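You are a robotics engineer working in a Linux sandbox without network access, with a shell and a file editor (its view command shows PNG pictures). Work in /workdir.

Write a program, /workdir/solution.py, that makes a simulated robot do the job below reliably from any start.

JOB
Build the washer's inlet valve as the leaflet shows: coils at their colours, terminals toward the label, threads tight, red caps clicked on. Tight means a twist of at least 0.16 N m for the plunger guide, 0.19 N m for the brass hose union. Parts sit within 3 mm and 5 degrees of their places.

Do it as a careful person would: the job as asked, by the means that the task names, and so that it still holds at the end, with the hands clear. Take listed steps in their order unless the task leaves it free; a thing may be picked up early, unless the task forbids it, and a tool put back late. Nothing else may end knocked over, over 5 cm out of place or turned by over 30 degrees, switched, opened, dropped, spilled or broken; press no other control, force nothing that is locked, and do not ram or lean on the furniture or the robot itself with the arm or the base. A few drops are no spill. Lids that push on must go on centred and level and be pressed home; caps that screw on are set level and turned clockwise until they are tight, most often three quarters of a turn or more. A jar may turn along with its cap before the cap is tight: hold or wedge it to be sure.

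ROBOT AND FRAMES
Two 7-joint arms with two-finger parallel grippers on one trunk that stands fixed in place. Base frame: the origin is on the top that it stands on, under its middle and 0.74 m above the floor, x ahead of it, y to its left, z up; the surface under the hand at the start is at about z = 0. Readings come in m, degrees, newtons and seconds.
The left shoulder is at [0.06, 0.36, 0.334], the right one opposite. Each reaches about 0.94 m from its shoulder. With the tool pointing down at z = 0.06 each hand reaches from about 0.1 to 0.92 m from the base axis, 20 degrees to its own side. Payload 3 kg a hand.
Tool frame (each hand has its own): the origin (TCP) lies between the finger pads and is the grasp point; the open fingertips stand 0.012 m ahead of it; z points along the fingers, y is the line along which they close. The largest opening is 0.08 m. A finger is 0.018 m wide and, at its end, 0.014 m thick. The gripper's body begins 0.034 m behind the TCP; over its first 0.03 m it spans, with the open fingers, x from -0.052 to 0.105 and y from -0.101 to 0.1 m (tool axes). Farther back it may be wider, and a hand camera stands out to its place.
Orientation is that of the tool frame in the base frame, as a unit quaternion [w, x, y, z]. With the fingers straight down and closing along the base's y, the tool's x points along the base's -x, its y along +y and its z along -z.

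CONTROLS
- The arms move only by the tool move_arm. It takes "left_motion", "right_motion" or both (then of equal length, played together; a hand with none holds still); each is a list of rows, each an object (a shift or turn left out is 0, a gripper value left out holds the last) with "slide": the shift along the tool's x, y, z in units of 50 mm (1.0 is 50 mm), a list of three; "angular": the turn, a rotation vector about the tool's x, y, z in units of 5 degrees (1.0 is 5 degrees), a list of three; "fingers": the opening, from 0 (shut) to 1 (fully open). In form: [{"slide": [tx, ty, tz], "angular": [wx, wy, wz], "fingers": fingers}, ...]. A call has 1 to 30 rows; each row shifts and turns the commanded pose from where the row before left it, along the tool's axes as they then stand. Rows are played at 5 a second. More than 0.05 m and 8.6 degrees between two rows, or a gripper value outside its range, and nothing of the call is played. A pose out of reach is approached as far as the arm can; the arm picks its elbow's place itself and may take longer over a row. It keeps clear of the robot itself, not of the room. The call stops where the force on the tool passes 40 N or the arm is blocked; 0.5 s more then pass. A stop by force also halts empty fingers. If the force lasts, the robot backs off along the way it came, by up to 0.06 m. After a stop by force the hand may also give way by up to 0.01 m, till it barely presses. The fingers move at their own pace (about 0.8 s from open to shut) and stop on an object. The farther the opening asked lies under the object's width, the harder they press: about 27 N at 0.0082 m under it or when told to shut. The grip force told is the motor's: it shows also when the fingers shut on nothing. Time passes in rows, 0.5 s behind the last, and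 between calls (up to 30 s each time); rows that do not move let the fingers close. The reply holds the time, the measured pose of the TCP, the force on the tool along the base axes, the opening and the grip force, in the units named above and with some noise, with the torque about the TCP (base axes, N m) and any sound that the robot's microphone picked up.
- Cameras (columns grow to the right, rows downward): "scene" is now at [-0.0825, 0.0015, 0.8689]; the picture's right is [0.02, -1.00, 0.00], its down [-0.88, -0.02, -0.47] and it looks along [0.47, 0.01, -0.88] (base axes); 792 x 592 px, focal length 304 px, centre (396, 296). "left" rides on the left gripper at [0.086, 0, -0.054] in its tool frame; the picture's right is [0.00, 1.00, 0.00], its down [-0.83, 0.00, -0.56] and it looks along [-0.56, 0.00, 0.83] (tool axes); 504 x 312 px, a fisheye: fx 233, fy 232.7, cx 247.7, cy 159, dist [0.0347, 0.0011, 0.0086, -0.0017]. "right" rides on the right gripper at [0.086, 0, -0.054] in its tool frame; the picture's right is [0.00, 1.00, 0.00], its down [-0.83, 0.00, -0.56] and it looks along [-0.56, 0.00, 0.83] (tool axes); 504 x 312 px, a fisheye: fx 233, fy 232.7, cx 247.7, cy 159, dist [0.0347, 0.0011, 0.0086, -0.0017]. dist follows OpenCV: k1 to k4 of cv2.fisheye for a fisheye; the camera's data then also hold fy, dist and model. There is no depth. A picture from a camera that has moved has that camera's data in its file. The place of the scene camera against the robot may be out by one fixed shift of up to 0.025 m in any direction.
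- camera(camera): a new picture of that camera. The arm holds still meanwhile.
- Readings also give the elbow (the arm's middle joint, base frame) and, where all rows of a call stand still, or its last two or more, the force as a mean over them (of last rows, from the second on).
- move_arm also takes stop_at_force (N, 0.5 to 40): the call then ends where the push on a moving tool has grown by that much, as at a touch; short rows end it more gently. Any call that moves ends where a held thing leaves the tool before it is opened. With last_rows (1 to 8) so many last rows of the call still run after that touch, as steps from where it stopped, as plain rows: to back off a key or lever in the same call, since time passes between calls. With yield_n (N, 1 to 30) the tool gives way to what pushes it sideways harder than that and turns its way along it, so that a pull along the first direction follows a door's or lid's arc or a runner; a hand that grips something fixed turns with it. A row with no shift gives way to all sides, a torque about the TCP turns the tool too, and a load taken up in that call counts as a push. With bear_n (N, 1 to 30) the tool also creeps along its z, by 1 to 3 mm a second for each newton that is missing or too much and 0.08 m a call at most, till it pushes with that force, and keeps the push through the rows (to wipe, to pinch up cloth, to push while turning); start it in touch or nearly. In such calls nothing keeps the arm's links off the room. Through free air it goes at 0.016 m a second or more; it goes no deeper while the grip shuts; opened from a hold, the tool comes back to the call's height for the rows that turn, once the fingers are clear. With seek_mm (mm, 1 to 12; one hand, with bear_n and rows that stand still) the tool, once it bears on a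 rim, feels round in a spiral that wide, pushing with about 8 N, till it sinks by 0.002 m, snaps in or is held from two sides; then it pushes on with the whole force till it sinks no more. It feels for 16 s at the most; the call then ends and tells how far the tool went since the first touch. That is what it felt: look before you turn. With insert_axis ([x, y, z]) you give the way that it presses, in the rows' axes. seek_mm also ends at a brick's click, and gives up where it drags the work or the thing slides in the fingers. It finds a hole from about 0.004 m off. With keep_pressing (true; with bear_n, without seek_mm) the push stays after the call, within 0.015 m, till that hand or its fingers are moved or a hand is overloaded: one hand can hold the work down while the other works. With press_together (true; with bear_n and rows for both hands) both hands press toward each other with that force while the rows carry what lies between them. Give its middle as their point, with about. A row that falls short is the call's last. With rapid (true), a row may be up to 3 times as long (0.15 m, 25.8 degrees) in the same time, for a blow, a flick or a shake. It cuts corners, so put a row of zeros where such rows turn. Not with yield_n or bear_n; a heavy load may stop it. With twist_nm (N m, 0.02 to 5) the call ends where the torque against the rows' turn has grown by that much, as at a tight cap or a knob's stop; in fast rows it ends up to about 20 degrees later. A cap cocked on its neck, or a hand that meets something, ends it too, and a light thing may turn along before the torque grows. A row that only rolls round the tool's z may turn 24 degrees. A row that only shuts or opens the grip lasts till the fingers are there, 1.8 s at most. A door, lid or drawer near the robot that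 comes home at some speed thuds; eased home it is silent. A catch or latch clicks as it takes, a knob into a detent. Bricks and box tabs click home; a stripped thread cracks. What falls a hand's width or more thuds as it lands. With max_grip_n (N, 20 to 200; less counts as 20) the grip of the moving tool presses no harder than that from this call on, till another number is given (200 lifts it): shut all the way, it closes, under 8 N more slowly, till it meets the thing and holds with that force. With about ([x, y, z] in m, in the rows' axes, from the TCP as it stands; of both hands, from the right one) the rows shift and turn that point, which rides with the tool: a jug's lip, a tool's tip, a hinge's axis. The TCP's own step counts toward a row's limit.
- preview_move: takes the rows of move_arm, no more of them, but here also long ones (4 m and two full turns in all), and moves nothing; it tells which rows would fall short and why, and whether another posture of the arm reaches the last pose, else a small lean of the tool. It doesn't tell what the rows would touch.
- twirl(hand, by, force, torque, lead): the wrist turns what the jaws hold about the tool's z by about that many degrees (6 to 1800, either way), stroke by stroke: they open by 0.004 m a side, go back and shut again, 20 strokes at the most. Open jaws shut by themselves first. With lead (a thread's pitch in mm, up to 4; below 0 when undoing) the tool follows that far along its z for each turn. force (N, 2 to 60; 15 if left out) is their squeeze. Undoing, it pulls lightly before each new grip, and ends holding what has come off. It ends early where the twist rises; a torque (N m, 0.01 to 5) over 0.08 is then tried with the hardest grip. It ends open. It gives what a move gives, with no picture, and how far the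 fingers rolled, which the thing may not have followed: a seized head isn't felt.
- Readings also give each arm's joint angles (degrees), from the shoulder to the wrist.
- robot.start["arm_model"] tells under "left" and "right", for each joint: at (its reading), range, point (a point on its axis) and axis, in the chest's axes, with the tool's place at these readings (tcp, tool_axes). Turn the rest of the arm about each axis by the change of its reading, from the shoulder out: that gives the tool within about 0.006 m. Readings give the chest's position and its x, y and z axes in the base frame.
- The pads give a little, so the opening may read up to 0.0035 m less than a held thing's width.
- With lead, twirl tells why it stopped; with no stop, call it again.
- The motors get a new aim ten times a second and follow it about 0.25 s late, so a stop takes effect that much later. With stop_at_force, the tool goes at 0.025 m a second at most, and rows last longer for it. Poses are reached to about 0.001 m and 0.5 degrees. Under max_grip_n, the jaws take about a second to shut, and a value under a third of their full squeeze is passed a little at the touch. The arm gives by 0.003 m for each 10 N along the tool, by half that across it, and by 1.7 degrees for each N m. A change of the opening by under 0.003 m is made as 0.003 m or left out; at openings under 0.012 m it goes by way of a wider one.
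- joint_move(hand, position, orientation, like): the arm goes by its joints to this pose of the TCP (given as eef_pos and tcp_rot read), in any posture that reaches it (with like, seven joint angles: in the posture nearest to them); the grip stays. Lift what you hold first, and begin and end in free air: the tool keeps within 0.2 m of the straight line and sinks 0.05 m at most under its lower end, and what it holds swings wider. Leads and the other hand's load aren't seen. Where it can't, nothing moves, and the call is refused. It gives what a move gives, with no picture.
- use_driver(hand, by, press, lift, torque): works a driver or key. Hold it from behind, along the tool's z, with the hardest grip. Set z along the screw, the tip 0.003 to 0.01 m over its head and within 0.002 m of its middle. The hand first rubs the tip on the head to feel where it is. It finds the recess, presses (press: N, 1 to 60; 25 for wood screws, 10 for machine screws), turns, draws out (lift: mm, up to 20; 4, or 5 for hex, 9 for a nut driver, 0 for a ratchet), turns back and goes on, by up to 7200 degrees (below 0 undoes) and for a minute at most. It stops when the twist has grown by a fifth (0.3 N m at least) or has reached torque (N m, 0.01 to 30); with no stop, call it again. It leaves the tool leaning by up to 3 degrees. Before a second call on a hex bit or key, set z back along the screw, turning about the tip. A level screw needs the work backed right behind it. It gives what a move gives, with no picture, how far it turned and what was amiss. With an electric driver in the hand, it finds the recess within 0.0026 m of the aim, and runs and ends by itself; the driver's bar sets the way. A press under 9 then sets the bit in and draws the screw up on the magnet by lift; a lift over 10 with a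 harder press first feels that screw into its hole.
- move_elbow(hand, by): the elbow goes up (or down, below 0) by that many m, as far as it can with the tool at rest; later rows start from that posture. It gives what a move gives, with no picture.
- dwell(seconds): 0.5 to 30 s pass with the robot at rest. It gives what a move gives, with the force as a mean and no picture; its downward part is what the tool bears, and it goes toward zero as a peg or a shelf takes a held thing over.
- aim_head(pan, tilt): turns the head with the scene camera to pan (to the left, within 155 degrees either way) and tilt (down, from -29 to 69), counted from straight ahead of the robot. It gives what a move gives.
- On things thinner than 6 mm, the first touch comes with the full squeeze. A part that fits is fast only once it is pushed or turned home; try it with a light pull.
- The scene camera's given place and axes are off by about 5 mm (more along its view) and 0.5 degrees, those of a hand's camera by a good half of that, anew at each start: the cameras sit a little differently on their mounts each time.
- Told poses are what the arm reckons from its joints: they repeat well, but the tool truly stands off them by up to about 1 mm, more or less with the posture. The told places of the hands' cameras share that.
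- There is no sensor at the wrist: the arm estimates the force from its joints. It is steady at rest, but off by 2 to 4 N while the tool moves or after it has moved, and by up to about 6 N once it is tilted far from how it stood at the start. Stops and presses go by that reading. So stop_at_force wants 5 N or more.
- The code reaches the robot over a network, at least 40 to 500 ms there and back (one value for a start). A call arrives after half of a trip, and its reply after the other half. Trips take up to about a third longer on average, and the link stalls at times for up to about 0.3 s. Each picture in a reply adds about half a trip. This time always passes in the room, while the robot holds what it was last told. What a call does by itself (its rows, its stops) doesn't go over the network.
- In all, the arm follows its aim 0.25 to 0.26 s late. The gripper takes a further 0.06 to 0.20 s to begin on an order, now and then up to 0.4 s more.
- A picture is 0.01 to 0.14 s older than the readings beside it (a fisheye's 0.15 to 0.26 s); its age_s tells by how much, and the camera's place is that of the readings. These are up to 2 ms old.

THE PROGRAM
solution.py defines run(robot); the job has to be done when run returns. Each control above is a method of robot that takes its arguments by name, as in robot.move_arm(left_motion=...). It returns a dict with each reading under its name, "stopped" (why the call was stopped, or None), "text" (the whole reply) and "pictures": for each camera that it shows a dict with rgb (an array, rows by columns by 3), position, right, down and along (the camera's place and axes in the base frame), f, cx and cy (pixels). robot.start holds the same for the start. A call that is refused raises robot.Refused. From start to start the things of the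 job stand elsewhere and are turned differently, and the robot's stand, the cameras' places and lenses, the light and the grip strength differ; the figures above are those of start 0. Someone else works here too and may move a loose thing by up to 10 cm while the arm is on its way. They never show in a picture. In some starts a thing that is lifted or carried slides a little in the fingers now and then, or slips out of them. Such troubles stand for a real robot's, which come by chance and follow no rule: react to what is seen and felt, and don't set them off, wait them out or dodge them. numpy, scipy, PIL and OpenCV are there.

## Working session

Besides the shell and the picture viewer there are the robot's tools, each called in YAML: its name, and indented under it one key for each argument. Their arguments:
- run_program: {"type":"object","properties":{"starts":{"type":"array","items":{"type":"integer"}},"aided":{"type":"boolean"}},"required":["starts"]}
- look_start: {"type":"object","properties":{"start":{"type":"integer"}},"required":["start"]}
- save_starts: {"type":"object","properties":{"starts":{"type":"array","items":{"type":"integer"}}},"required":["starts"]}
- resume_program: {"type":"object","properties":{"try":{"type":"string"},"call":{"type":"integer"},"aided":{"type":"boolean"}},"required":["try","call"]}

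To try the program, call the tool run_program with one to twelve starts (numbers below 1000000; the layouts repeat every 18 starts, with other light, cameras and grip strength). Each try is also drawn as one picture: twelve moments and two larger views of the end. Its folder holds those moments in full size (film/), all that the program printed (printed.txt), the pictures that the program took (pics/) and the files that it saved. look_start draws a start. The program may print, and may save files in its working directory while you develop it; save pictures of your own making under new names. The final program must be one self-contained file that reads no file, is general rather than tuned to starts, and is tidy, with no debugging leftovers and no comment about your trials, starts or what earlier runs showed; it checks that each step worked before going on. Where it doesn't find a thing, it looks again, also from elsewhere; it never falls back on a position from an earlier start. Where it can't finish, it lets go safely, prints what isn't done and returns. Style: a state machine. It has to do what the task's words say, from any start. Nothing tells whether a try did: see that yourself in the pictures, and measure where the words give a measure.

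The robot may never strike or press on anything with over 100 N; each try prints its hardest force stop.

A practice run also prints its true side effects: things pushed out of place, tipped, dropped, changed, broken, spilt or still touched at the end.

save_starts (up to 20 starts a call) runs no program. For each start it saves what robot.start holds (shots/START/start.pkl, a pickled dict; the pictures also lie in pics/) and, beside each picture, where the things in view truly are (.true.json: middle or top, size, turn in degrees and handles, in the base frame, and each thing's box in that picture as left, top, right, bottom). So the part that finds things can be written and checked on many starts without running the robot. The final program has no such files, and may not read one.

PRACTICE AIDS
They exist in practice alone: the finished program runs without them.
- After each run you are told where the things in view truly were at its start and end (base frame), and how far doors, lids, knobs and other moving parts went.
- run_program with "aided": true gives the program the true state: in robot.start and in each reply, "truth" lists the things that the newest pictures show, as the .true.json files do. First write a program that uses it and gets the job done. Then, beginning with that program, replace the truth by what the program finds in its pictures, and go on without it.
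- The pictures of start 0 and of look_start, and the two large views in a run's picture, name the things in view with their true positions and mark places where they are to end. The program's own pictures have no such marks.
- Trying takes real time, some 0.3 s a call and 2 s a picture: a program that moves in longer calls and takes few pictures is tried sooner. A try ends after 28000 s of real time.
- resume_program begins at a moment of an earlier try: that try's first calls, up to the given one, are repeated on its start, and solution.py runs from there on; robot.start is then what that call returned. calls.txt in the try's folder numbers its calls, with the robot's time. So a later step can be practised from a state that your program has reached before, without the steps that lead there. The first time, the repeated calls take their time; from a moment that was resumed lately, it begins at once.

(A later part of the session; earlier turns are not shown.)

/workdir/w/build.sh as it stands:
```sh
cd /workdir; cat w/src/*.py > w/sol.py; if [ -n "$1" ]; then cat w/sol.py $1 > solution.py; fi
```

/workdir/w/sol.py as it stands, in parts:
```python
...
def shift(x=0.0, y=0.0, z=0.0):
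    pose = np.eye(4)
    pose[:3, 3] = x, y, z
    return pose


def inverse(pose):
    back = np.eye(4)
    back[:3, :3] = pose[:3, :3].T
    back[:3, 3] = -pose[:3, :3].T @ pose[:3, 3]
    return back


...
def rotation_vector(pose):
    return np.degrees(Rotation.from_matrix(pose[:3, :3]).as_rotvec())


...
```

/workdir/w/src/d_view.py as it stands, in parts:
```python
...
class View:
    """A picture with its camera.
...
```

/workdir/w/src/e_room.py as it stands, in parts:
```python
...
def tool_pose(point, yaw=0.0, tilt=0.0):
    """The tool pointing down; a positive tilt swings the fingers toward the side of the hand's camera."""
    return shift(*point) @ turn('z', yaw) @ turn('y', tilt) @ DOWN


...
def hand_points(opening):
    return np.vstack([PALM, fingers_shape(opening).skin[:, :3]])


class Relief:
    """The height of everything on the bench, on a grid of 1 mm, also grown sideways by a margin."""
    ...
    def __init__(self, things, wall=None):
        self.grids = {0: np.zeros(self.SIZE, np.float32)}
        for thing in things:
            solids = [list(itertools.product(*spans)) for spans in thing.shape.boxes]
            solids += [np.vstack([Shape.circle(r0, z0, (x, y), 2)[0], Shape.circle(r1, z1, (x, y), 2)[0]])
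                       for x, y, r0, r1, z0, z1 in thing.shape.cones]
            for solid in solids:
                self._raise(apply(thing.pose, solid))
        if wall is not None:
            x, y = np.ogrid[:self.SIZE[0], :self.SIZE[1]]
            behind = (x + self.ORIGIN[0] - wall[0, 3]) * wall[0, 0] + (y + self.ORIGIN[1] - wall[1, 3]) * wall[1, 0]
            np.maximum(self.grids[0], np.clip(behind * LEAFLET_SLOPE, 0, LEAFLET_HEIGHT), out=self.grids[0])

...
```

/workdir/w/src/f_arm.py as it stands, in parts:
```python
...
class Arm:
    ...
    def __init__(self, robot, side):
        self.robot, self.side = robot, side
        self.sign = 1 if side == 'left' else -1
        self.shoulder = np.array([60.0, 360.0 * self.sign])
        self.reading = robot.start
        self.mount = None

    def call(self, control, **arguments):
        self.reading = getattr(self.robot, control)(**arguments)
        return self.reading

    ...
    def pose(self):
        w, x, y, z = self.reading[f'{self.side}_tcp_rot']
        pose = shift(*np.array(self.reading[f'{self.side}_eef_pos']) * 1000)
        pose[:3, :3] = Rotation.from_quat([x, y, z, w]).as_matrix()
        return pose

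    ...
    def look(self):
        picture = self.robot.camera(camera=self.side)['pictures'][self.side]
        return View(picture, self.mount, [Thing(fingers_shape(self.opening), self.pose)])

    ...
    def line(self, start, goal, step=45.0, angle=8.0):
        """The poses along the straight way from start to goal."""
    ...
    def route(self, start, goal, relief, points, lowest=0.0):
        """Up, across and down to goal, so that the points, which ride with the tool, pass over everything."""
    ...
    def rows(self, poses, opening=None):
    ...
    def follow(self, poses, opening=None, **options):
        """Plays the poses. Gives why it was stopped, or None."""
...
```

```bash
cd /workdir; cat w/mech.py | head -120; for r in 014 016 017; do echo == $r; sed -n '/^def run/,$p' runs/${r}_start9/solution.py | head -60; cut -c1-230 runs/${r}_start9/printed.txt | head -70; done
```

```text
V=np.array([0.3654,0.0001,0]);VR=Rz(0.2)
def vp(x,y): return V+VR@np.array([x,y,0])/1000
SEAT=[vp(0,58.3),vp(0,0),vp(0,-58.3)]
def tcp(xy,ztip,yaw,tilt=0):
    t=np.radians(abs(tilt));R=ori(yaw,tilt)
    low=0.012*np.cos(t)+0.009*np.sin(t)
    p=np.array([xy[0],xy[1],ztip+low])
    h=R[:,2].copy();h[2]=0
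    return p-h*0.0035,R
def servo(A,p,tol=0.3,n=5):
    for i in range(n):
        e=(p-A.p);e[2]=0
        if np.linalg.norm(e)*1000<tol: break
        A.go(A.cp+e*0.8,still=1)
    print('   servo',i,np.round((A.p-p)*1000,1))
def travel(A,p,R,h=0.17,**kw):
    a=A.cp.copy();a[2]=max(a[2],h);b=np.array(p);b[2]=max(b[2],h)
    ps=A.path(a);ps+=A.path(b,R,p0=a);ps+=A.path(p,R,p0=b,R0=R)
    A.play(ps,**kw)
    if np.linalg.norm(A.p-p)>0.003: print('SHORT',A.r['text'][:300]);A.say('short');raise SystemExit
def pick(A,xy,ztip,yaw,tilt,d,sq=0.010):
    p,R=tcp(xy,ztip,yaw,tilt)
    travel(A,p+0.05*Z,R,fingers=(d+0.016)/0.08);A.pic()
    A.go(p,step=0.015,still=1);servo(A,p)
    A.play([(A.cp,A.cR)],fingers=max(0,(d-sq))/0.08);A.say('grip')
    A.go(A.cp+0.03*Z,step=0.01);A.pic()
def place(A,xy,zclear,zlow,yaw,tilt,d,force=6,release=True):
    p,R=tcp(xy,zclear,yaw,tilt)
    travel(A,p+0.02*Z,R);A.go(p,step=0.01,still=1);servo(A,p);A.pic()
    A.go(A.cp-(zclear-zlow)*Z,step=0.002,stop_at_force=force);A.say('touch')
    print('   ztip',(A.p[2]-p[2]+zclear)*1000)
    if release: let(A,d)
def let(A,d):
    A.play([(A.cp,A.cR)],fingers=(d+0.006)/0.08);A.say('open')
    A.go(A.cp+0.06*Z,step=0.015);A.pic()
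def park(A):
    s=1 if A.side=='left' else -1
    A.go(A.cp+Z*max(0,0.25-A.cp[2]));A.go([0.4,s*0.3,0.3],ori(0));A.go([0.33,s*0.62,0.33],ori(s*40))
def truth(A):
    for t in A.r.get('truth',[]): print('  T',t['name'],t['centre'],t['foot_top_z'],t['yaw'],t['tilt'],{k:v for k,v in t.items() if k not in('name','centre','foot_top_z','yaw','tilt','size','box')})
def brief(r):
    print({k:v for k,v in r.items() if k in('time',SIDE+'_eef_pos',SIDE+'_torque',SIDE+'_wrist_force',SIDE+'_gripper_width','stopped') or not k.startswith(('left','right','chest','head','text','pictures','truth','stops so'))})
def tr(A,name,near=0.15):
    for t in A.r.get('truth',[]):
        if name in t['name'] and np.linalg.norm(np.array(t['centre'][:2])-V[:2])<near: print('  T',t['name'],t['centre'],t['foot_top_z'],t['yaw'],t['tilt'],{k:v for k,v in t.items() if k not in('name','centre','foot_top_z','yaw','tilt','size','box')})
def screw(A,tq,lead=2.0):
    for i in range(3):
        r=A.robot.twirl(hand=A.side,by=1800,force=60,torque=tq,lead=lead);brief(r);A.r=r;A.sync()
        if r['stopped']: break
    r=A.robot.twirl(hand=A.side,by=45,force=60,torque=tq,lead=lead);brief(r);A.r=r;A.sync()
def yaw_of(A): 
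    R=A.R@DOWN.T;return np.degrees(np.arctan2(R[1,0],R[0,0]))
== 014
def run(robot):
    L=Arm(robot,'left');Rr=Arm(robot,'right')
    print(yaw_of(L))
    L.go(L.cp+0.05*Z,ori(-90))
    for k,xy in ((1,(.254,-.210)),(2,(.189,-.218))):
        pick(L,xy,0.040,-130,0,0.015)
        place(L,SEAT[k],0.122,0.07,-45,0,0.015,force=8,release=False)
        screw(L,0.25);tr(L,'guide');print('yaw',yaw_of(L),L.r['left_joint angles'])
        L.go(L.cp+0.06*Z);L.pic();L.go(L.cp+0.03*Z,ori(-90))
    for k,xy,yaw in ((1,(.351,-.262),-89),(0,(.276,-.274),-75),(2,(.201,-.283),-79)):
        d=yaw+90;xy=np.array(xy)+0.0065*np.array([np.cos(np.radians(d)),np.sin(np.radians(d))])
        L.go(L.cp,ori(-135))
        pick(L,xy,0.018,-180+d,0,0.036)
        place(L,SEAT[k],0.118,0.07,-179.8,0,0.036,force=8);L.go(L.cp);tr(L,'coil')
129.53632363581937
   servo 4 [ 0.1 -0.2  0.1]
grip t 408.5 p [ 254.1 -210.2   52. ] e [-0.9  0.2 -0. ] [0.5 0.1 0.1] F [-1.9  0.6  0.3] T [-0.08, -0.19, -0.05] w 0.0154 43.1  {'stops so far': '1, the hardest at 40 N'}
   servo 4 [ 0.3 -0.6  0.2]
touch t 428.3 p [365.7  -0.1  96.2] e [0. 0. 0.] [0. 0. 0.] F [-1.6 -0.6 -1. ] T [0.07, -0.21, -0.01] w 0.0154 42.6 stopped in row 22 (left hand): the force on the tool changed by as muc {'stops so far': '1, the hardest at 40 N'}
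   ztip 84.19999999999999
{'stopped': None, 'time': 495.0, 'left_eef_pos': [0.3651, 0.0003, 0.0921], 'left_wrist_force': [-2.0, -0.6, -1.1], 'left_torque': [0.05, -0.21, 0.0], 'left_gripper_width': 0.0252, 'fingers rolled': 1140.0, 'strokes': 7}
{'stopped': 'the twist at the wrist rose to the torque asked for', 'time': 529.4, 'left_eef_pos': [0.3651, 0.0002, 0.0908], 'left_wrist_force': [-1.7, 0.8, 0.0], 'left_torque': [-0.06, -0.34, 0.0], 'left_gripper_width': 0.0252, 'f
{'stopped': 'the twist at the wrist rose to the torque asked for', 'time': 541.5, 'left_eef_pos': [0.3651, 0.0, 0.0907], 'left_wrist_force': [-0.6, 0.4, 0.4], 'left_torque': [0.07, -0.11, -0.08], 'left_gripper_width': 0.0252, 'fin
  T plunger guide [0.365, 0.0, 0.071] [0.042, 0.099] -47.0 0 {}
  T plunger guide [0.365, 0.058, 0.071] [0.042, 0.099] -98.0 0 {}
yaw -118.3081988787286 [7.3, 19.3, 38.6, 141.2, -29.1, 26.6, -47.5]
   servo 4 [ 0.2  0.4 -0. ]
grip t 558.8 p [ 188.3 -217.2   51.8] e [-0.8  0.6 -0.2] [0.  0.  0.1] F [-1.6 -0.6  0.2] T [0.02, -0.23, -0.03] w 0.0154 42.6  {'stops so far': '1, the hardest at 40 N'}
   servo 4 [ 0.8  0.7 -0.1]
touch t 577.0 p [366.6 -58.  110.7] e [0. 0. 0.] [0. 0. 0.] F [-1.2  0.2 -0.6] T [-0.01, -0.24, -0.06] w 0.0154 43.2 stopped in row 15 (left hand): the force on the tool changed by as muc {'stops so far': '1, the hardest at 40 N'}
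   ztip 98.7
{'stopped': None, 'time': 644.0, 'left_eef_pos': [0.3649, -0.058, 0.1056], 'left_wrist_force': [-1.4, -0.5, -0.4], 'left_torque': [0.17, -0.2, 0.01], 'left_gripper_width': 0.0255, 'fingers rolled': 1140.0, 'strokes': 7}
{'stopped': 'the twist at the wrist rose to the torque asked for', 'time': 693.8, 'left_eef_pos': [0.3652, -0.0575, 0.1054], 'left_wrist_force': [-2.1, -0.8, -1.2], 'left_torque': [0.18, -0.21, -0.01], 'left_gripper_width': 0.0238
{'stopped': 'the twist at the wrist rose to the torque asked for', 'time': 707.5, 'left_eef_pos': [0.3653, -0.058, 0.1055], 'left_wrist_force': [-1.4, -0.3, -0.6], 'left_torque': [0.12, -0.29, 0.02], 'left_gripper_width': 0.0227, 
  T plunger guide [0.365, -0.058, 0.071] [0.042, 0.099] -67.0 0 {}
  T plunger guide [0.365, 0.0, 0.071] [0.042, 0.099] -47.0 0 {}
  T plunger guide [0.365, 0.058, 0.071] [0.042, 0.099] -98.0 0 {}
yaw -153.1778821404765 [9.5, 24.2, 41.9, 132.6, -30.4, 32.6, -78.1]
   servo 2 [-0.2  0.1 -0.4]
grip t 723.7 p [ 357.6 -261.9   29.9] e [ 1.1 -0.  -0.1] [0.1 0.1 0.3] F [-2.1 -0.9 -0.8] T [0.11, -0.12, -0.02] w 0.0353 41.3  {'stops so far': '1, the hardest at 40 N'}
   servo 1 [-0.2  0.2 -0.2]
touch t 734.3 p [365.4  -0.  121.8] e [0. 0. 0.] [0. 0. 0.] F [-0.5 -0.9  0. ] T [0.1, -0.01, -0.05] w 0.0353 41.2 stopped in row 6 (left hand): the force on the tool changed by as much {'stops so far': '1, the hardest at 40 N'}
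   ztip 109.8
open t 736.1 p [366.2  -0.3 122. ] e [ 0.8 -0.3  0.2] [0. 0. 0.] F [-1.2 -0.1  0.5] T [0.07, 0.03, 0.04] w 0.0423 0.0  {'stops so far': '1, the hardest at 40 N'}
  T yellow coil [0.358, 0.0, 0.076] [0.063, 0.089] -88.0 0 {}
   servo 4 [-0.6 -0.5 -0.6]
grip t 755.5 p [ 281.7 -272.9   29.4] e [ 0.2  0.1 -0.6] [0.1 0.2 0.3] F [-1.8 -0.9 -0.9] T [0.12, -0.24, 0.07] w 0.0353 39.1  {'stops so far': '1, the hardest at 40 N'}
   servo 4 [0.2 0.  0.6]
touch t 772.1 p [365.   58.1 120.9] e [0. 0. 0.] [0. 0. 0.] F [-2. -1. -2.] T [0.09, -0.14, 0.08] w 0.0353 39.1 stopped in row 7 (left hand): the force on the tool changed by as much {'stops so far': '1, the hardest at 40 N'}
   ztip 108.89999999999998
open t 773.4 p [366.4  59.  120.9] e [1.4 0.9 0. ] [-0.   0.1  0. ] F [-2.1 -0.8 -0.8] T [0.02, -0.21, 0.0] w 0.0423 0.0  {'stops so far': '1, the hardest at 40 N'}
  T blue coil [0.358, 0.058, 0.076] [0.063, 0.089] -90.0 0 {}
  T yellow coil [0.358, 0.0, 0.076] [0.063, 0.089] -88.0 0 {}
   servo 4 [0.4 0.4 1.6]
grip t 793.8 p [ 207.8 -281.4   31.5] e [2.  0.2 1.5] [-0.2  0.1  0.1] F [-1.9 -0.1 -1. ] T [0.0, -0.25, 0.0] w 0.0353 38.4  {'stops so far': '1, the hardest at 40 N'}
   servo 1 [-0.2 -0.2  0.2]
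touch t 807.8 p [366.5 -58.2  90.1] e [0. 0. 0.] [0. 0. 0.] F [-1.5  0.2  0.4] T [0.14, -0.01, -0.11] w 0.0353 38.0 stopped in row 23 (left hand): the force on the tool changed by as muc {'stops so far': '1, the hardest at 40 N'}
   ztip 78.1
open t 809.1 p [366.7 -57.3  90.8] e [0.2 0.9 0.7] [-0.2 -0.   0. ] F [-1.8  2.9  0.8] T [-0.03, 0.03, -0.05] w 0.042 0.2  {'stops so far': '1, the hardest at 40 N'}
  T blue coil [0.358, 0.058, 0.076] [0.063, 0.089] -90.0 0 {}
  T yellow coil [0.358, 0.0, 0.076] [0.063, 0.089] -88.0 0 {}
  T green coil [0.359, -0.058, 0.076] [0.063, 0.089] -90.0 0 {}
== 016
def run(robot):
    L=Arm(robot,'left');Rr=Arm(robot,'right')
    L.go(L.cp+0.05*Z,ori(0));park(L)
    L=Rr;L.sync();L.go([0.4,-0.3,0.3],ori(0));L.go([0.38,-0.1,0.25],ori(45))
    I=vp(-62,0)
    pick(L,(.299,.26),0.021,135,0,0.018)
    L.go(L.cp+0.1*Z,ori(60))
    place(L,I,0.074,0.053,0,0,0.018);L.go(L.cp);tr(L,'limiter')
    L.go(L.cp+0.05*Z,ori(60))
    pick(L,(.349,.197),0.017,90,0,0.013)
    place(L,I,0.075,0.053,0,0,0.013);L.go(L.cp);tr(L,'strainer');tr(L,'limiter')
    pick(L,(.351,.263),0.048,90,0,0.013)
    place(L,I,0.125,0.08,0,0,0.013,release=False);L.pic();L.r=robot.dwell(seconds=0.5);tr(L,'union')
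    r=robot.twirl(hand='right',by=360,force=60,torque=0.25,lead=2.0);brief(r);L.r=r;L.sync();tr(L,'union')
    screw(L,0.25);tr(L,'union')
    for tq in (0.3,0.35):
        r=robot.twirl(hand='right',by=30,force=60,torque=tq,lead=2.0);brief(r);L.r=r;L.sync();tr(L,'union');print(yaw_of(L))
    L.go(L.cp+0.06*Z);L.pic();L.go(L.cp);tr(L,'')
   servo 0 [-0.1  0.1 -0.1]
grip t 879.2 p [298.9 260.2  33.2] e [-0.1  0.2  0.2] [ 0.1 -0.   0.1] F [-1.4 -0.8  1.2] T [-0.06, -0.28, -0.09] w 0.0171 41.2  {'stops so far': '1, the hardest at 40 N'}
   servo 0 [-0.1  0.  -0.1]
touch t 893.3 p [303.4   0.3  65.3] e [0. 0. 0.] [0. 0. 0.] F [0.5 0.4 0.9] T [-0.25, 0.04, 0.01] w 0.0171 41.6 stopped in row 11 (right hand): the force on the tool changed by as mu {'stops so far': '1, the hardest at 40 N'}
   ztip 53.3
open t 894.6 p [303.4   0.2  65.2] e [ 0.  -0.1 -0.1] [-0.1 -0.  -0. ] F [0.3 0.2 0.4] T [-0.26, 0.03, 0.0] w 0.0241 0.1  {'stops so far': '1, the hardest at 40 N'}
  T flow limiter [0.303, 0.0, 0.049] [0.036, 0.061] -41.0 0 {}
   servo 4 [0.4 0.3 7.9]
grip t 913.8 p [347.  201.3  37.2] e [1.1 1.8 8.2] [ 0.3 -0.2 -0.2] F [-2.  -2.4 16.9] T [-0.33, -0.33, 0.05] w 0.0024 0.3  {'stops so far': '1, the hardest at 40 N'}
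   servo 4 [-0.2 -0.3 -0.8]
touch t 931.4 p [303.3   0.   73.6] e [0. 0. 0.] [0. 0. 0.] F [-1.4 -0.4  1.8] T [-0.18, -0.22, 0.15] w 0.0024 0.1 stopped in row 8 (right hand): the force on the tool changed by as muc {'stops so far': '1, the hardest at 40 N'}
   ztip 61.6
open t 932.7 p [303.2   0.   73.6] e [-0.1  0.   0. ] [0. 0. 0.] F [-1.4 -0.2  1.4] T [-0.17, -0.23, 0.14] w 0.0185 0.0  {'stops so far': '1, the hardest at 40 N'}
  T flow limiter [0.303, 0.0, 0.049] [0.036, 0.061] -41.0 0 {}
   servo 4 [-0.8 -0.1 -0.9]
grip t 950.4 p [350.3 262.9  59.1] e [ 0.3 -0.9 -0.9] [ 0.   0.3 -0.2] F [-1.8 -0.6  0.3] T [0.0, -0.25, 0.0] w 0.0136 42.8  {'stops so far': '1, the hardest at 40 N'}
   servo 4 [-0.5  1.   0.4]
touch t 969.9 p [302.    0.9 101. ] e [0. 0. 0.] [0. 0. 0.] F [-3.8 -0.3  2.2] T [-0.04, 0.01, 0.08] w 0.0133 43.8 stopped in row 20 (right hand): the force on the tool changed by as mu {'stops so far': '1, the hardest at 40 N'}
   ztip 89.0
  T brass hose union [0.303, 0.0, 0.074] [0.046, 0.102] 4.0 0 {}
{'stopped': None, 'time': 1000.3, 'left_eef_pos': [0.3288, 0.6192, 0.3322], 'left_wrist_force': [-1.8, -1.2, -0.3], 'left_torque': [0.2, -0.14, -0.15], 'left_gripper_width': 0.0217, 'fingers rolled': 360.0, 'strokes': 3}
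  T brass hose union [0.303, 0.0, 0.072] [0.044, 0.1] 4.0 0 {}
{'stopped': None, 'time': 1065.8, 'left_eef_pos': [0.3288, 0.6192, 0.3322], 'left_wrist_force': [-1.8, -1.0, -0.3], 'left_torque': [0.19, -0.13, -0.17], 'left_gripper_width': 0.0217, 'fingers rolled': 940.0, 'strokes': 6}
{'stopped': None, 'time': 1133.2, 'left_eef_pos': [0.3288, 0.6192, 0.3322], 'left_wrist_force': [-1.7, -0.9, -0.1], 'left_torque': [0.22, -0.13, -0.16], 'left_gripper_width': 0.0217, 'fingers rolled': 720.0, 'strokes': 5}
{'stopped': None, 'time': 1199.3, 'left_eef_pos': [0.3288, 0.6192, 0.3322], 'left_wrist_force': [-1.6, -0.9, -0.2], 'left_torque': [0.22, -0.15, -0.13], 'left_gripper_width': 0.0217, 'fingers rolled': 424.0, 'strokes': 6}
{'stopped': None, 'time': 1206.6, 'left_eef_pos': [0.3288, 0.6192, 0.3322], 'left_wrist_force': [-1.6, -1.0, -0.2], 'left_torque': [0.25, -0.15, -0.12], 'left_gripper_width': 0.0217, 'fingers rolled': 45.0, 'strokes': 1}
  T brass hose union [0.303, 0.0, 0.069] [0.041, 0.097] 16.0 0 {}
{'stopped': None, 'time': 1213.8, 'left_eef_pos': [0.3288, 0.6192, 0.3322], 'left_wrist_force': [-1.4, -0.9, -0.2], 'left_torque': [0.24, -0.14, -0.14], 'left_gripper_width': 0.0217, 'fingers rolled': 30.0, 'strokes': 1}
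  T brass hose union [0.303, 0.0, 0.069] [0.041, 0.097] 16.0 0 {}
22.735692610569753
{'stopped': None, 'time': 1219.6, 'left_eef_pos': [0.3288, 0.6192, 0.3322], 'left_wrist_force': [-1.4, -1.0, -0.2], 'left_torque': [0.25, -0.13, -0.14], 'left_gripper_width': 0.0217, 'fingers rolled': 30.0, 'strokes': 1}
  T brass hose union [0.303, 0.0, 0.069] [0.041, 0.097] 16.0 0 {}
-7.451595708531019
  T blue coil [0.358, 0.058, 0.076] [0.063, 0.089] -90.0 0 {}
  T yellow coil [0.361, 0.006, 0.076] [0.063, 0.089] -149.0 0 {}
  T green coil [0.359, -0.058, 0.076] [0.063, 0.089] -90.0 0 {}
  T clamp bar [0.461, 0.037, 0.017] [0.014, 0.019] -87.0 0 {}
  T flow limiter [0.303, 0.0, 0.049] [0.036, 0.061] -41.0 0 {}
  T plunger guide [0.365, -0.058, 0.071] [0.042, 0.099] -67.0 0 {}
  T plunger guide [0.365, 0.0, 0.071] [0.042, 0.099] -47.0 0 {}
  T plunger guide [0.365, 0.058, 0.071] [0.042, 0.099] -98.0 0 {}
  T push cap [0.365, -0.102, 0.102] [0.095, 0.11] 87.0 0 {}
  T brass hose union [0.303, 0.0, 0.069] [0.041, 0.097] 16.0 0 {}
  T bar rest [0.461, 0.037, 0.007] [0.0, 0.014] -87.0 0 {}
== 017
def run(robot):
    L=Arm(robot,'right')
    I=vp(-62,0)
    L.go(L.cp+0.05*Z,ori(60))
    pick(L,(.349,.197),0.015,135,0,0.013)
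    L.go(L.cp+0.1*Z,ori(60))
    place(L,I,0.080,0.06,0,0,0.013);L.go(L.cp);tr(L,'strainer');tr(L,'limiter')
    pick(L,(.351,.263),0.031,90,0,0.026)
    place(L,I,0.115,0.07,40,0,0.026,release=False);L.pic();L.r=robot.dwell(seconds=0.5);tr(L,'union');tr(L,'strainer')
    for i in range(16):
        r=robot.twirl(hand='right',by=80,force=30,torque=0.3,lead=2.0);brief(r);L.r=r;L.sync();tr(L,'union');print(yaw_of(L))
        L.go(L.cp,ori(40),ang=20)
        if r['stopped']: break
    r=robot.twirl(hand='right',by=40,force=60,torque=0.3,lead=2.0);brief(r);L.r=r;L.sync();tr(L,'union');print(yaw_of(L))
    L.go(L.cp,ori(0),ang=20)
    L.go(L.cp+0.06*Z);L.pic();L.go(L.cp);tr(L,'')
   servo 4 [-0.7  0.1 -0.1]
grip t 913.4 p [348.3 197.1  26.9] e [ 0.3  0.  -0.1] [ 0.3  0.1 -0. ] F [-1.7  0.4  0. ] T [-0.15, -0.16, 0.12] w 0.0136 42.7  {'stops so far': '1, the hardest at 40 N'}
   servo 1 [ 0.2  0.2 -0.1]
touch t 928.1 p [303.7   0.4  77.7] e [0. 0. 0.] [0. 0. 0.] F [-1.2  0.5  2.6] T [-0.33, -0.2, 0.03] w 0.0136 43.1 stopped in row 11 (right hand): the force on the tool changed by as mu {'stops so far': '1, the hardest at 40 N'}
   ztip 65.7
open t 929.4 p [303.6   0.3  77.6] e [-0.1 -0.1 -0.1] [0. 0. 0.] F [-1.2  0.6  0.9] T [-0.31, -0.2, 0.03] w 0.0189 0.1  {'stops so far': '1, the hardest at 40 N'}
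  T mesh strainer [0.303, 0.0, 0.066] [0.055, 0.076] -42.0 0 {}
  T flow limiter [0.303, 0.0, 0.049] [0.036, 0.061] -41.0 0 {}
   servo 4 [-0.5 -0.2 -0.1]
grip t 946.8 p [350.4 262.8  42.9] e [-1.6 -0.5 -0.1] [ 0.1 -0.2  0.1] F [-1.4 -0.4  0.3] T [-0.11, -0.01, 0.19] w 0.0255 41.1  {'stops so far': '1, the hardest at 40 N'}
   servo 4 [-0.2  0.  -0.6]
touch t 964.5 p [302.2   0.4  84.9] e [0. 0. 0.] [0. 0. 0.] F [-3.4 -0.8  0.1] T [-0.05, -0.03, 0.19] w 0.0255 41.4 stopped in row 23 (right hand): the force on the tool changed by as mu {'stops so far': '1, the hardest at 40 N'}
   ztip 72.9
  T brass hose union [0.303, 0.0, 0.074] [0.046, 0.102] 45.0 0 {}
  T mesh strainer [0.303, 0.0, 0.066] [0.055, 0.076] -42.0 0 {}
{'stopped': None, 'time': 973.8, 'right_eef_pos': [0.3031, 0.001, 0.0843], 'right_wrist_force': [0.0, -1.0, -0.2], 'right_torque': [-0.01, -0.18, -0.04], 'right_gripper_width': 0.0406, 'fingers rolled': 80.0, 'strokes': 2}
  T brass hose union [0.303, 0.0, 0.074] [0.046, 0.102] -33.0 0 {}
-39.77047695668314
{'stopped': None, 'time': 983.3, 'right_eef_pos': [0.3031, 0.0009, 0.0841], 'right_wrist_force': [0.3, -0.6, -0.7], 'right_torque': [-0.09, 0.03, 0.11], 'right_gripper_width': 0.0392, 'fingers rolled': 80.0, 'strokes': 2}
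  T brass hose union [0.303, 0.0, 0.073] [0.045, 0.101] -113.0 0 {}
-39.98575116239268
{'stopped': None, 'time': 992.8, 'right_eef_pos': [0.3029, 0.001, 0.0837], 'right_wrist_force': [1.3, 0.2, 0.8], 'right_torque': [-0.16, 0.21, 0.07], 'right_gripper_width': 0.0395, 'fingers rolled': 80.0, 'strokes': 2}
  T brass hose union [0.303, 0.0, 0.073] [0.045, 0.101] 167.0 0 {}
-40.13278691942225
{'stopped': None, 'time': 1002.4, 'right_eef_pos': [0.3032, 0.0007, 0.0832], 'right_wrist_force': [-0.4, -1.2, -1.1], 'right_torque': [0.1, -0.05, 0.05], 'right_gripper_width': 0.0395, 'fingers rolled': 80.0, 'strokes': 2}
  T brass hose union [0.303, 0.0, 0.072] [0.044, 0.1] 87.0 0 {}
-39.87824279375785
{'stopped': None, 'time': 1012.2, 'right_eef_pos': [0.3032, 0.0006, 0.0827], 'right_wrist_force': [-1.4, -0.7, -0.9], 'right_torque': [-0.14, -0.24, -0.08], 'right_gripper_width': 0.0392, 'fingers rolled': 80.0, 'strokes': 2}
  T brass hose union [0.303, 0.0, 0.072] [0.044, 0.1] 7.0 0 {}
-39.87800788429509
{'stopped': None, 'time': 1021.6, 'right_eef_pos': [0.3028, 0.0011, 0.0821], 'right_wrist_force': [-0.6, 0.0, -1.6], 'right_torque': [-0.12, -0.22, 0.08], 'right_gripper_width': 0.0395, 'fingers rolled': 80.0, 'strokes': 2}
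  T brass hose union [0.303, 0.0, 0.072] [0.044, 0.1] -74.0 0 {}
-40.240267682410796
{'stopped': None, 'time': 1031.3, 'right_eef_pos': [0.303, 0.0008, 0.0811], 'right_wrist_force': [-0.9, -2.0, 0.3], 'right_torque': [0.14, -0.12, -0.07], 'right_gripper_width': 0.0395, 'fingers rolled': 80.0, 'strokes': 2}
  T brass hose union [0.303, 0.0, 0.071] [0.043, 0.099] -153.0 0 {}
-39.7700438866546
{'stopped': None, 'time': 1040.8, 'right_eef_pos': [0.3031, 0.0007, 0.0809], 'right_wrist_force': [-0.8, -1.1, -0.2], 'right_torque': [0.02, -0.1, -0.08], 'right_gripper_width': 0.0392, 'fingers rolled': 80.0, 'strokes': 2}
  T brass hose union [0.303, 0.0, 0.071] [0.043, 0.099] 127.0 0 {}
-39.878132573569154
{'stopped': None, 'time': 1050.3, 'right_eef_pos': [0.303, 0.0009, 0.0801], 'right_wrist_force': [-0.9, -1.0, 0.4], 'right_torque': [0.19, -0.07, 0.04], 'right_gripper_width': 0.0395, 'fingers rolled': 80.0, 'strokes': 2}
  T brass hose union [0.303, 0.0, 0.07] [0.042, 0.098] 47.0 0 {}
-40.13266229908402
{'stopped': None, 'time': 1060.0, 'right_eef_pos': [0.3029, 0.0007, 0.0805], 'right_wrist_force': [-0.1, 0.0, -0.4], 'right_torque': [-0.03, 0.11, -0.06], 'right_gripper_width': 0.0395, 'fingers rolled': 80.0, 'strokes': 2}
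  T brass hose union [0.303, 0.0, 0.07] [0.042, 0.098] -33.0 0 {}
-40.240244118051876
{'stopped': None, 'time': 1069.7, 'right_eef_pos': [0.303, 0.0008, 0.0797], 'right_wrist_force': [-1.3, -1.0, -0.4], 'right_torque': [-0.16, -0.08, 0.07], 'right_gripper_width': 0.0392, 'fingers rolled': 80.0, 'strokes': 2}
  T brass hose union [0.303, 0.0, 0.07] [0.042, 0.098] -114.0 0 {}
-39.985875710630445
{'stopped': None, 'time': 1079.2, 'right_eef_pos': [0.3026, 0.0011, 0.0791], 'right_wrist_force': [-1.9, -0.9, 0.4], 'right_torque': [0.05, -0.27, 0.16], 'right_gripper_width': 0.0395, 'fingers rolled': 80.0, 'strokes': 2}
  T brass hose union [0.303, 0.0, 0.069] [0.041, 0.097] 166.0 0 {}
-39.87805909372533
{'stopped': None, 'time': 1088.7, 'right_eef_pos': [0.3028, 0.001, 0.0785], 'right_wrist_force': [-0.8, -1.4, -1.1], 'right_torque': [0.0, -0.28, 0.09], 'right_gripper_width': 0.0403, 'fingers rolled': 80.0, 'strokes': 2}
  T brass hose union [0.303, 0.0, 0.069] [0.041, 0.097] 87.0 0 {}
-39.98575116239268
{'stopped': 'the twist at the wrist rose to the torque asked for', 'time': 1106.1, 'right_eef_pos': [0.3029, 0.0009, 0.0786], 'right_wrist_force': [-0.7, -1.0, -0.5], 'right_torque': [-0.05, -0.12, 0.01], 'right_gripper_width': 0.
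  T brass hose union [0.303, 0.0, 0.069] [0.041, 0.097] 51.0 0 {}
3.8982911003646157
{'stopped': 'the twist at the wrist rose to the torque asked for', 'time': 1120.2, 'right_eef_pos': [0.303, 0.0009, 0.0782], 'right_wrist_force': [-1.4, -1.3, -0.1], 'right_torque': [0.06, -0.19, 0.12], 'right_gripper_width': 0.03
  T brass hose union [0.303, 0.0, 0.069] [0.041, 0.097] 46.0 0 {}
32.77251158114084
  T blue coil [0.358, 0.058, 0.076] [0.063, 0.089] -90.0 0 {}
  T yellow coil [0.358, 0.0, 0.076] [0.063, 0.089] -88.0 0 {}
  T green coil [0.359, -0.058, 0.076] [0.063, 0.089] -90.0 0 {}
  T clamp bar [0.461, 0.037, 0.017] [0.014, 0.019] -87.0 0 {}
  T flow limiter [0.303, 0.0, 0.049] [0.036, 0.061] -41.0 0 {}
  T mesh strainer [0.303, 0.0, 0.066] [0.055, 0.076] -42.0 0 {}
  T plunger guide [0.365, -0.058, 0.071] [0.042, 0.099] -67.0 0 {}
  T plunger guide [0.365, 0.0, 0.071] [0.042, 0.099] -47.0 0 {}
  T plunger guide [0.365, 0.058, 0.071] [0.042, 0.099] -98.0 0 {}
  T push cap [0.365, -0.102, 0.102] [0.095, 0.11] 87.0 0 {}
```

```bash
cd /workdir; python3 - <<'E'
p='w/src/f_arm.py';s=open(p).read()
s=s.replace("return View(picture, self.mount, [Thing","return View(picture, self.mount, self.white, [Thing").replace("self.mount = None\n","self.mount, self.white = None, 1.0\n")
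open(p,'w').write(s)
p='w/src/e_room.py';s=open(p).read()
s=s.replace("LEAFLET_SLOPE","1.7").replace("LEAFLET_HEIGHT","270")
open(p,'w').write(s)
E
cat > w/r_servo.py <<'E'


def run(robot):
    np.set_printoptions(suppress=True,precision=1,linewidth=220)
    L,R=Arm(robot,'left'),Arm(robot,'right');rel=Relief([]);H=hand_points(80)
    def go(A,g,low=0): A.follow(A.route(A.pose,g,rel,H,low)+[g],80)
    def err(A,g): return np.r_[A.pose[:3,3]-g[:3,3]]
    go(L,tool_pose((330,620,330),40))
    for p,yaw in (((365,58,160),90),((365,-58,160),-60),((303,0,160),0),((365,0,160),180)):
        g=tool_pose(p,yaw);go(R,g,200);print(p,yaw,'land',err(R,g),R.reading['right_joint angles'])
        for n in (1,4):
            print(' zero',n,*[(R.follow([R.pose]*n),err(R,g))[1] for i in range(5)])
        for n in (1,3,6):
            print(' goal',n,*[(R.follow([g]*n),err(R,g))[1] for i in range(6)],rotation_vector(R.pose@inverse(g))*10)
        print(' dwell',*[(R.call('dwell',seconds=0.5),err(R,g))[1] for i in range(4)])
        g2=shift(z=-20)@g;R.follow(R.line(R.pose,g2,2));print(' down',err(R,g2))
    r=robot.preview_move(right_motion=R.rows(R.line(R.pose,tool_pose((150,-300,100),0),100,30)));print({k:v for k,v in r.items()})
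    r=robot.preview_move(right_motion=R.rows(R.line(R.pose,tool_pose((350,-100,200),0),100,30)));print({k:v for k,v in r.items()})
    print(robot.start['arm_model']['right'])
E
bash w/build.sh w/r_servo.py
```

```text
(no output)
```

run_program:
  starts: [1]

```text
start 1: the program ran to its end; ended at 200 s after 139 calls; force stops 0; side effects: none; picture: runs/023_start1/film.png
truly, at the start (base frame, m): rubber diaphragm middle [0.168, 0.264, 0.011], turned 99.0 degrees; steel plunger middle [0.199, 0.202, 0.021], turned 99.0 degrees; blue coil middle [0.271, -0.294, 0.017], turned -94.0 degrees; rubber diaphragm middle [0.213, 0.271, 0.011], turned 99.0 degrees; steel plunger middle [0.248, 0.21, 0.021], turned 99.0 degrees; yellow coil middle [0.345, -0.308, 0.017], turned -108.0 degrees; rubber diaphragm middle [0.259, 0.278, 0.011], turned 99.0 degrees; steel plunger middle [0.297, 0.218, 0.021], turned 99.0 degrees; green coil middle [0.196, -0.278, 0.017], turned -98.0 degrees; clamp bar middle [0.461, 0.012, 0.017], turned -90.0 degrees; flow limiter middle [0.311, 0.287, 0.017], turned 99.0 degrees; mesh strainer middle [0.366, 0.229, 0.015], turned 99.0 degrees; plunger guide middle [0.206, -0.213, 0.033], turned 78.0 degrees; plunger guide middle [0.271, -0.226, 0.033], turned 78.0 degrees; plunger guide middle [0.335, -0.24, 0.033], turned 78.0 degrees; push cap middle [0.402, -0.254, 0.012], turned 78.0 degrees
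truly, at the end (base frame, m): rubber diaphragm middle [0.168, 0.264, 0.011], turned 99.0 degrees; steel plunger middle [0.199, 0.202, 0.021], turned 99.0 degrees; blue coil middle [0.271, -0.294, 0.017], turned -94.0 degrees; rubber diaphragm middle [0.213, 0.271, 0.011], turned 99.0 degrees; steel plunger middle [0.248, 0.21, 0.021], turned 99.0 degrees; yellow coil middle [0.345, -0.308, 0.017], turned -108.0 degrees; rubber diaphragm middle [0.259, 0.278, 0.011], turned 99.0 degrees; steel plunger middle [0.297, 0.218, 0.021], turned 99.0 degrees; green coil middle [0.196, -0.278, 0.017], turned -98.0 degrees; clamp bar middle [0.461, 0.012, 0.017], turned -90.0 degrees; flow limiter middle [0.311, 0.287, 0.017], turned 99.0 degrees; mesh strainer middle [0.366, 0.229, 0.015], turned 99.0 degrees; plunger guide middle [0.206, -0.213, 0.033], turned 78.0 degrees; plunger guide middle [0.271, -0.226, 0.033], turned 78.0 degrees; plunger guide middle [0.335, -0.24, 0.033], turned 78.0 degrees; push cap middle [0.402, -0.254, 0.012], turned 78.0 degrees
 0.5 -0.3] [-0.1  0.5 -0.3] [-0.1  0.5 -0.3] [-0.1  0.5 -0.3]
 goal 1 [-0.1  0.3 -0.4] [ 1.  -0.2  0.3] [-0.6 -0.4  0.4] [-0.2  0.1 -0.2] [0.  0.5 0.2] [-0.1 -0.7 -0.2] [3.4 0.  3.4]
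 goal 3 [-0.1  0.2 -0.1] [-0.1  0.2 -0.1] [ 0.4 -0.6  0. ] [ 0.4  0.7 -0.1] [-0.7 -0.6 -0.2] [0.3 0.5 0.9] [-2.3 -3.4  3.4]
 goal 6 [ 0.  -0.1 -0.4] [ 0.  -0.2 -0.4] [ 0.1 -0.3  0.5] [ 0.4 -0.1 -0.2] [-0.2  0.7 -0.1] [-0.5 -0.4 -0.3] [-2.3  1.1  2.3]
 dwell [-0.5 -0.4 -0.3] [-0.5 -0.4 -0.2] [-0.5 -0.4 -0.3] [-0.5 -0.4 -0.3]
 down [ 1.2 -0.2  0.4]
(365, 0, 160) 180 land [-1.   0.3  0.4] [34.9, 4.0, 14.8, 143.0, -2.0, 32.9, -128.7]
 zero 1 [-1.   0.3  0.4] [-1.   0.3  0.4] [-1.   0.3  0.4] [-1.   0.3  0.4] [-1.   0.3  0.4]
 zero 4 [-1.   0.3  0.4] [-1.   0.3  0.4] [-1.   0.3  0.4] [-1.   0.3  0.4] [-1.   0.3  0.4]
 goal 1 [ 0.7 -0.3 -0.1] [-0.3  0.  -0.3] [ 0.3  0.3 -0.4] [0.  0.1 0.4] [-0.5 -0.1  0.3] [ 0.4 -0.1  0.2] [-0.  -3.4  0. ]
 goal 3 [ 0.  -0.2 -0.3] [-0.1 -0.2 -0.4] [-0.1 -0.1  0.4] [-0.3 -0.2 -0.7] [-0.2  0.8  0.4] [0.9 0.1 0.3] [0.  1.1 0. ]
 goal 6 [-0.2  0.3 -0.6] [-0.2 -0.2  0.6] [ 0.  -0.3 -0.5] [-0.1 -0.3  0.5] [-0.1  0.  -0.5] [-0.1 -0.1  0.4] [0.  2.3 0. ]
 dwell [-0.1 -0.1  0.4] [-0.1 -0.1  0.4] [-0.1 -0.1  0.4] [-0.1 -0.1  0.4]
 down [ 0.   0.2 -0.4]
{'stopped': None, 'text': 'right hand would fall short: row 5, 6, 7 (row 5: joint 4 at its end (1 is at the shoulder); short by 0.048 m and 23.0 degrees; no clear posture reaches the last pose from here)', 'right hand would fall short': 'row 5, 6, 7 (row 5: joint 4 at its end (1 is at the shoulder); short by 0.048 m and 23.0 degrees; no clear posture reaches the last pose from here)', 'pictures': {}}
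{'stopped': None, 'text': 'every row is in reach', 'every row is in reach': '', 'pictures': {}}
{'at': [0.18, -19.82, 4.58, 140.32, 1.52, 59.33, 3.4], 'range': [[-164.0, 164.0], [-99.0, 99.0], [-164.0, 164.0], [6.0, 174.0], [-164.0, 164.0], [-33.0, 179.0], [-209.0, 119.0]], 'point': [[0.06, -0.36, 0.0], [0.06, -0.36, 0.0], [-0.0472, -0.3603, 0.2973], [0.0302, -0.3535, 0.3252], [0.4019, -0.3277, 0.201], [0.4019, -0.3277, 0.201], [0.49, -0.3224, 0.0942]], 'axis': [[0.0, 0.0, 1.0], [-0.0031, 1.0, 0.0], [-0.3391, -0.0011, 0.9408], [-0.0782, 0.9966, -0.0271], [0.8595, 0.0536, -0.5083], [-0.0648, 0.9979, -0.0042], [0.0023, -0.004, -1.0]], 'slides': [False, False, False, False, False, False, False], 'tcp': [0.4902, -0.3228, -0.0058], 'tool_axes': [[-1.0, -0.0055, -0.0023], [-0.0055, 1.0, -0.004], [0.0023, -0.004, -1.0]]}
```

```bash
cd /workdir; head -24 runs/023_start1/printed.txt
```

```text
(365, 58, 160) 90 land [-0.2  0.5 -0.3] [28.9, 11.5, 24.6, 133.6, -7.9, 36.4, -30.6]
 zero 1 [ 0.   0.3 -0.3] [ 0.   0.3 -0.4] [ 0.   0.3 -0.4] [ 0.   0.3 -0.4] [ 0.   0.3 -0.4]
 zero 4 [ 0.   0.3 -0.4] [ 0.   0.3 -0.4] [ 0.   0.3 -0.4] [ 0.   0.3 -0.4] [ 0.   0.3 -0.4]
 goal 1 [0.  0.  0.6] [ 0.1  0.1 -0.5] [ 0.1  0.  -0.1] [ 0.1  0.  -0.1] [ 0.2  0.  -0.2] [-0.2 -0.4  0.7] [ 4.9 -3.2 -3.2]
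 goal 3 [ 0.  -0.3 -0.3] [-0.1  0.4 -0.1] [-0.1  0.4 -0.1] [-0.1 -0.5  0.7] [-0.2  0.4 -0.2] [ 0.2  0.  -0.2] [-0.8  2.4  0.8]
 goal 6 [ 0.1  0.  -0.2] [-0.1 -0.1  0.2] [-0.1  0.   0.2] [-0.2  0.   0.2] [-0.1  0.   0.2] [ 0.5  0.1 -0.4] [-0.   1.6  0.8]
 dwell [ 0.5  0.2 -0.4] [ 0.5  0.1 -0.4] [ 0.5  0.1 -0.4] [ 0.5  0.1 -0.4]
 down [ 0.5  0.1 -0.7]
(365, -58, 160) -60 land [-0.2  0.  -0.2] [21.1, -2.1, 23.9, 150.6, 1.5, 31.4, 103.4]
 zero 1 [-0.2  0.1 -0.1] [-0.2  0.1 -0.1] [-0.2  0.1 -0.1] [-0.2  0.1 -0.1] [-0.2  0.1 -0.1]
 zero 4 [-0.2  0.1 -0.1] [-0.2  0.1 -0.1] [-0.2  0.1 -0.1] [-0.2  0.1 -0.1] [-0.2  0.1 -0.1]
 goal 1 [ 1.1 -0.1 -0.1] [ 0.1 -0.1 -0.2] [-0.9  0.   0.5] [ 0.4 -0.3  0.4] [-0.1 -0.2 -0.8] [-0.1  0.9  0.4] [ 4.  -2.3 -1.6]
 goal 3 [-0.2 -0.3  0. ] [-0.2 -0.4 -0.1] [-0.2  0.5 -0.2] [ 0.6 -0.6  0.3] [0.6 0.7 0.4] [-0.4 -0.5 -0.7] [ 3.6 -0.7  2.5]
 goal 6 [-0.4 -0.3  0.2] [0.4 0.6 0.3] [-0.3 -0.4  0. ] [-0.1  0.3  0.1] [-0.1  0.3  0. ] [ 0.5 -0.4 -0.3] [-0.2 -2.6  2.5]
 dwell [ 0.5 -0.4 -0.3] [ 0.5 -0.4 -0.3] [ 0.5 -0.4 -0.3] [ 0.5 -0.4 -0.3]
 down [-0.3  0.1 -0.2]
(303, 0, 160) 0 land [-0.1  0.7 -0.1] [30.5, -1.2, 25.7, 149.6, 0.7, 31.7, 55.4]
 zero 1 [-0.1  0.5 -0.3] [-0.1  0.5 -0.3] [-0.1  0.5 -0.3] [-0.1  0.5 -0.3] [-0.1  0.5 -0.3]
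 zero 4 [-0.1  0.5 -0.3] [-0.1  0.5 -0.3] [-0.1  0.5 -0.3] [-0.1  0.5 -0.3] [-0.1  0.5 -0.3]
 goal 1 [-0.1  0.3 -0.4] [ 1.  -0.2  0.3] [-0.6 -0.4  0.4] [-0.2  0.1 -0.2] [0.  0.5 0.2] [-0.1 -0.7 -0.2] [3.4 0.  3.4]
 goal 3 [-0.1  0.2 -0.1] [-0.1  0.2 -0.1] [ 0.4 -0.6  0. ] [ 0.4  0.7 -0.1] [-0.7 -0.6 -0.2] [0.3 0.5 0.9] [-2.3 -3.4  3.4]
 goal 6 [ 0.  -0.1 -0.4] [ 0.  -0.2 -0.4] [ 0.1 -0.3  0.5] [ 0.4 -0.1 -0.2] [-0.2  0.7 -0.1] [-0.5 -0.4 -0.3] [-2.3  1.1  2.3]
 dwell [-0.5 -0.4 -0.3] [-0.5 -0.4 -0.2] [-0.5 -0.4 -0.3] [-0.5 -0.4 -0.3]
 down [ 1.2 -0.2  0.4]
```

```bash
cd /workdir; cat > w/r_servo.py <<'E'


def run(robot):
    np.set_printoptions(suppress=True,precision=1,linewidth=220)
    L,R=Arm(robot,'left'),Arm(robot,'right');rel=Relief([]);H=hand_points(80)
    c=[R.pose]
    def mv(poses,**kw):
        rows=[]
        for p in poses:
            s=inverse(c[0])@p;rows.append({'slide':(s[:3,3]/50).tolist(),'angular':(rotation_vector(s)/5).tolist()});c[0]=p
        for i in range(0,len(rows),30): R.call('move_arm',right_motion=rows[i:i+30],**kw)
        return R.pose[:3,3]-c[0][:3,3]
    def rot(): return (rotation_vector(R.pose@inverse(c[0]))*10).round()
    L.follow(L.route(L.pose,tool_pose((330,620,330),40),rel,H))
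    for p,yaw in (((365,58,160),90),((365,-58,160),-60),((303,0,160),0)):
        g=tool_pose(p,yaw);print(p,yaw,'land',mv(R.route(c[0],g,rel,H,200)),rot())
        print(' x steps',*[mv([shift(0.15*(i+1))@g]) for i in range(9)])
        print(' kick z3',*[mv([shift(z=3)@g,g]) for i in range(4)],rot())
        print(' kick z10',*[mv([shift(z=10)@g,g]) for i in range(4)],rot())
        print(' kick x3',*[mv([shift(3)@g,g]) for i in range(2)],*[mv([shift(-3)@g,g]) for i in range(2)],*[mv([shift(0,3)@g,g]) for i in range(2)],rot())
        print(' down2',*[mv([shift(z=-2*i-2)@g]) for i in range(8)],rot())
        print(' down slow',*[mv([shift(z=-16-4*i-j)@g for j in (1,2,3,4)],stop_at_force=8) for i in range(6)],rot())
E
bash w/build.sh w/r_servo.py
```

```text
(no output)
```

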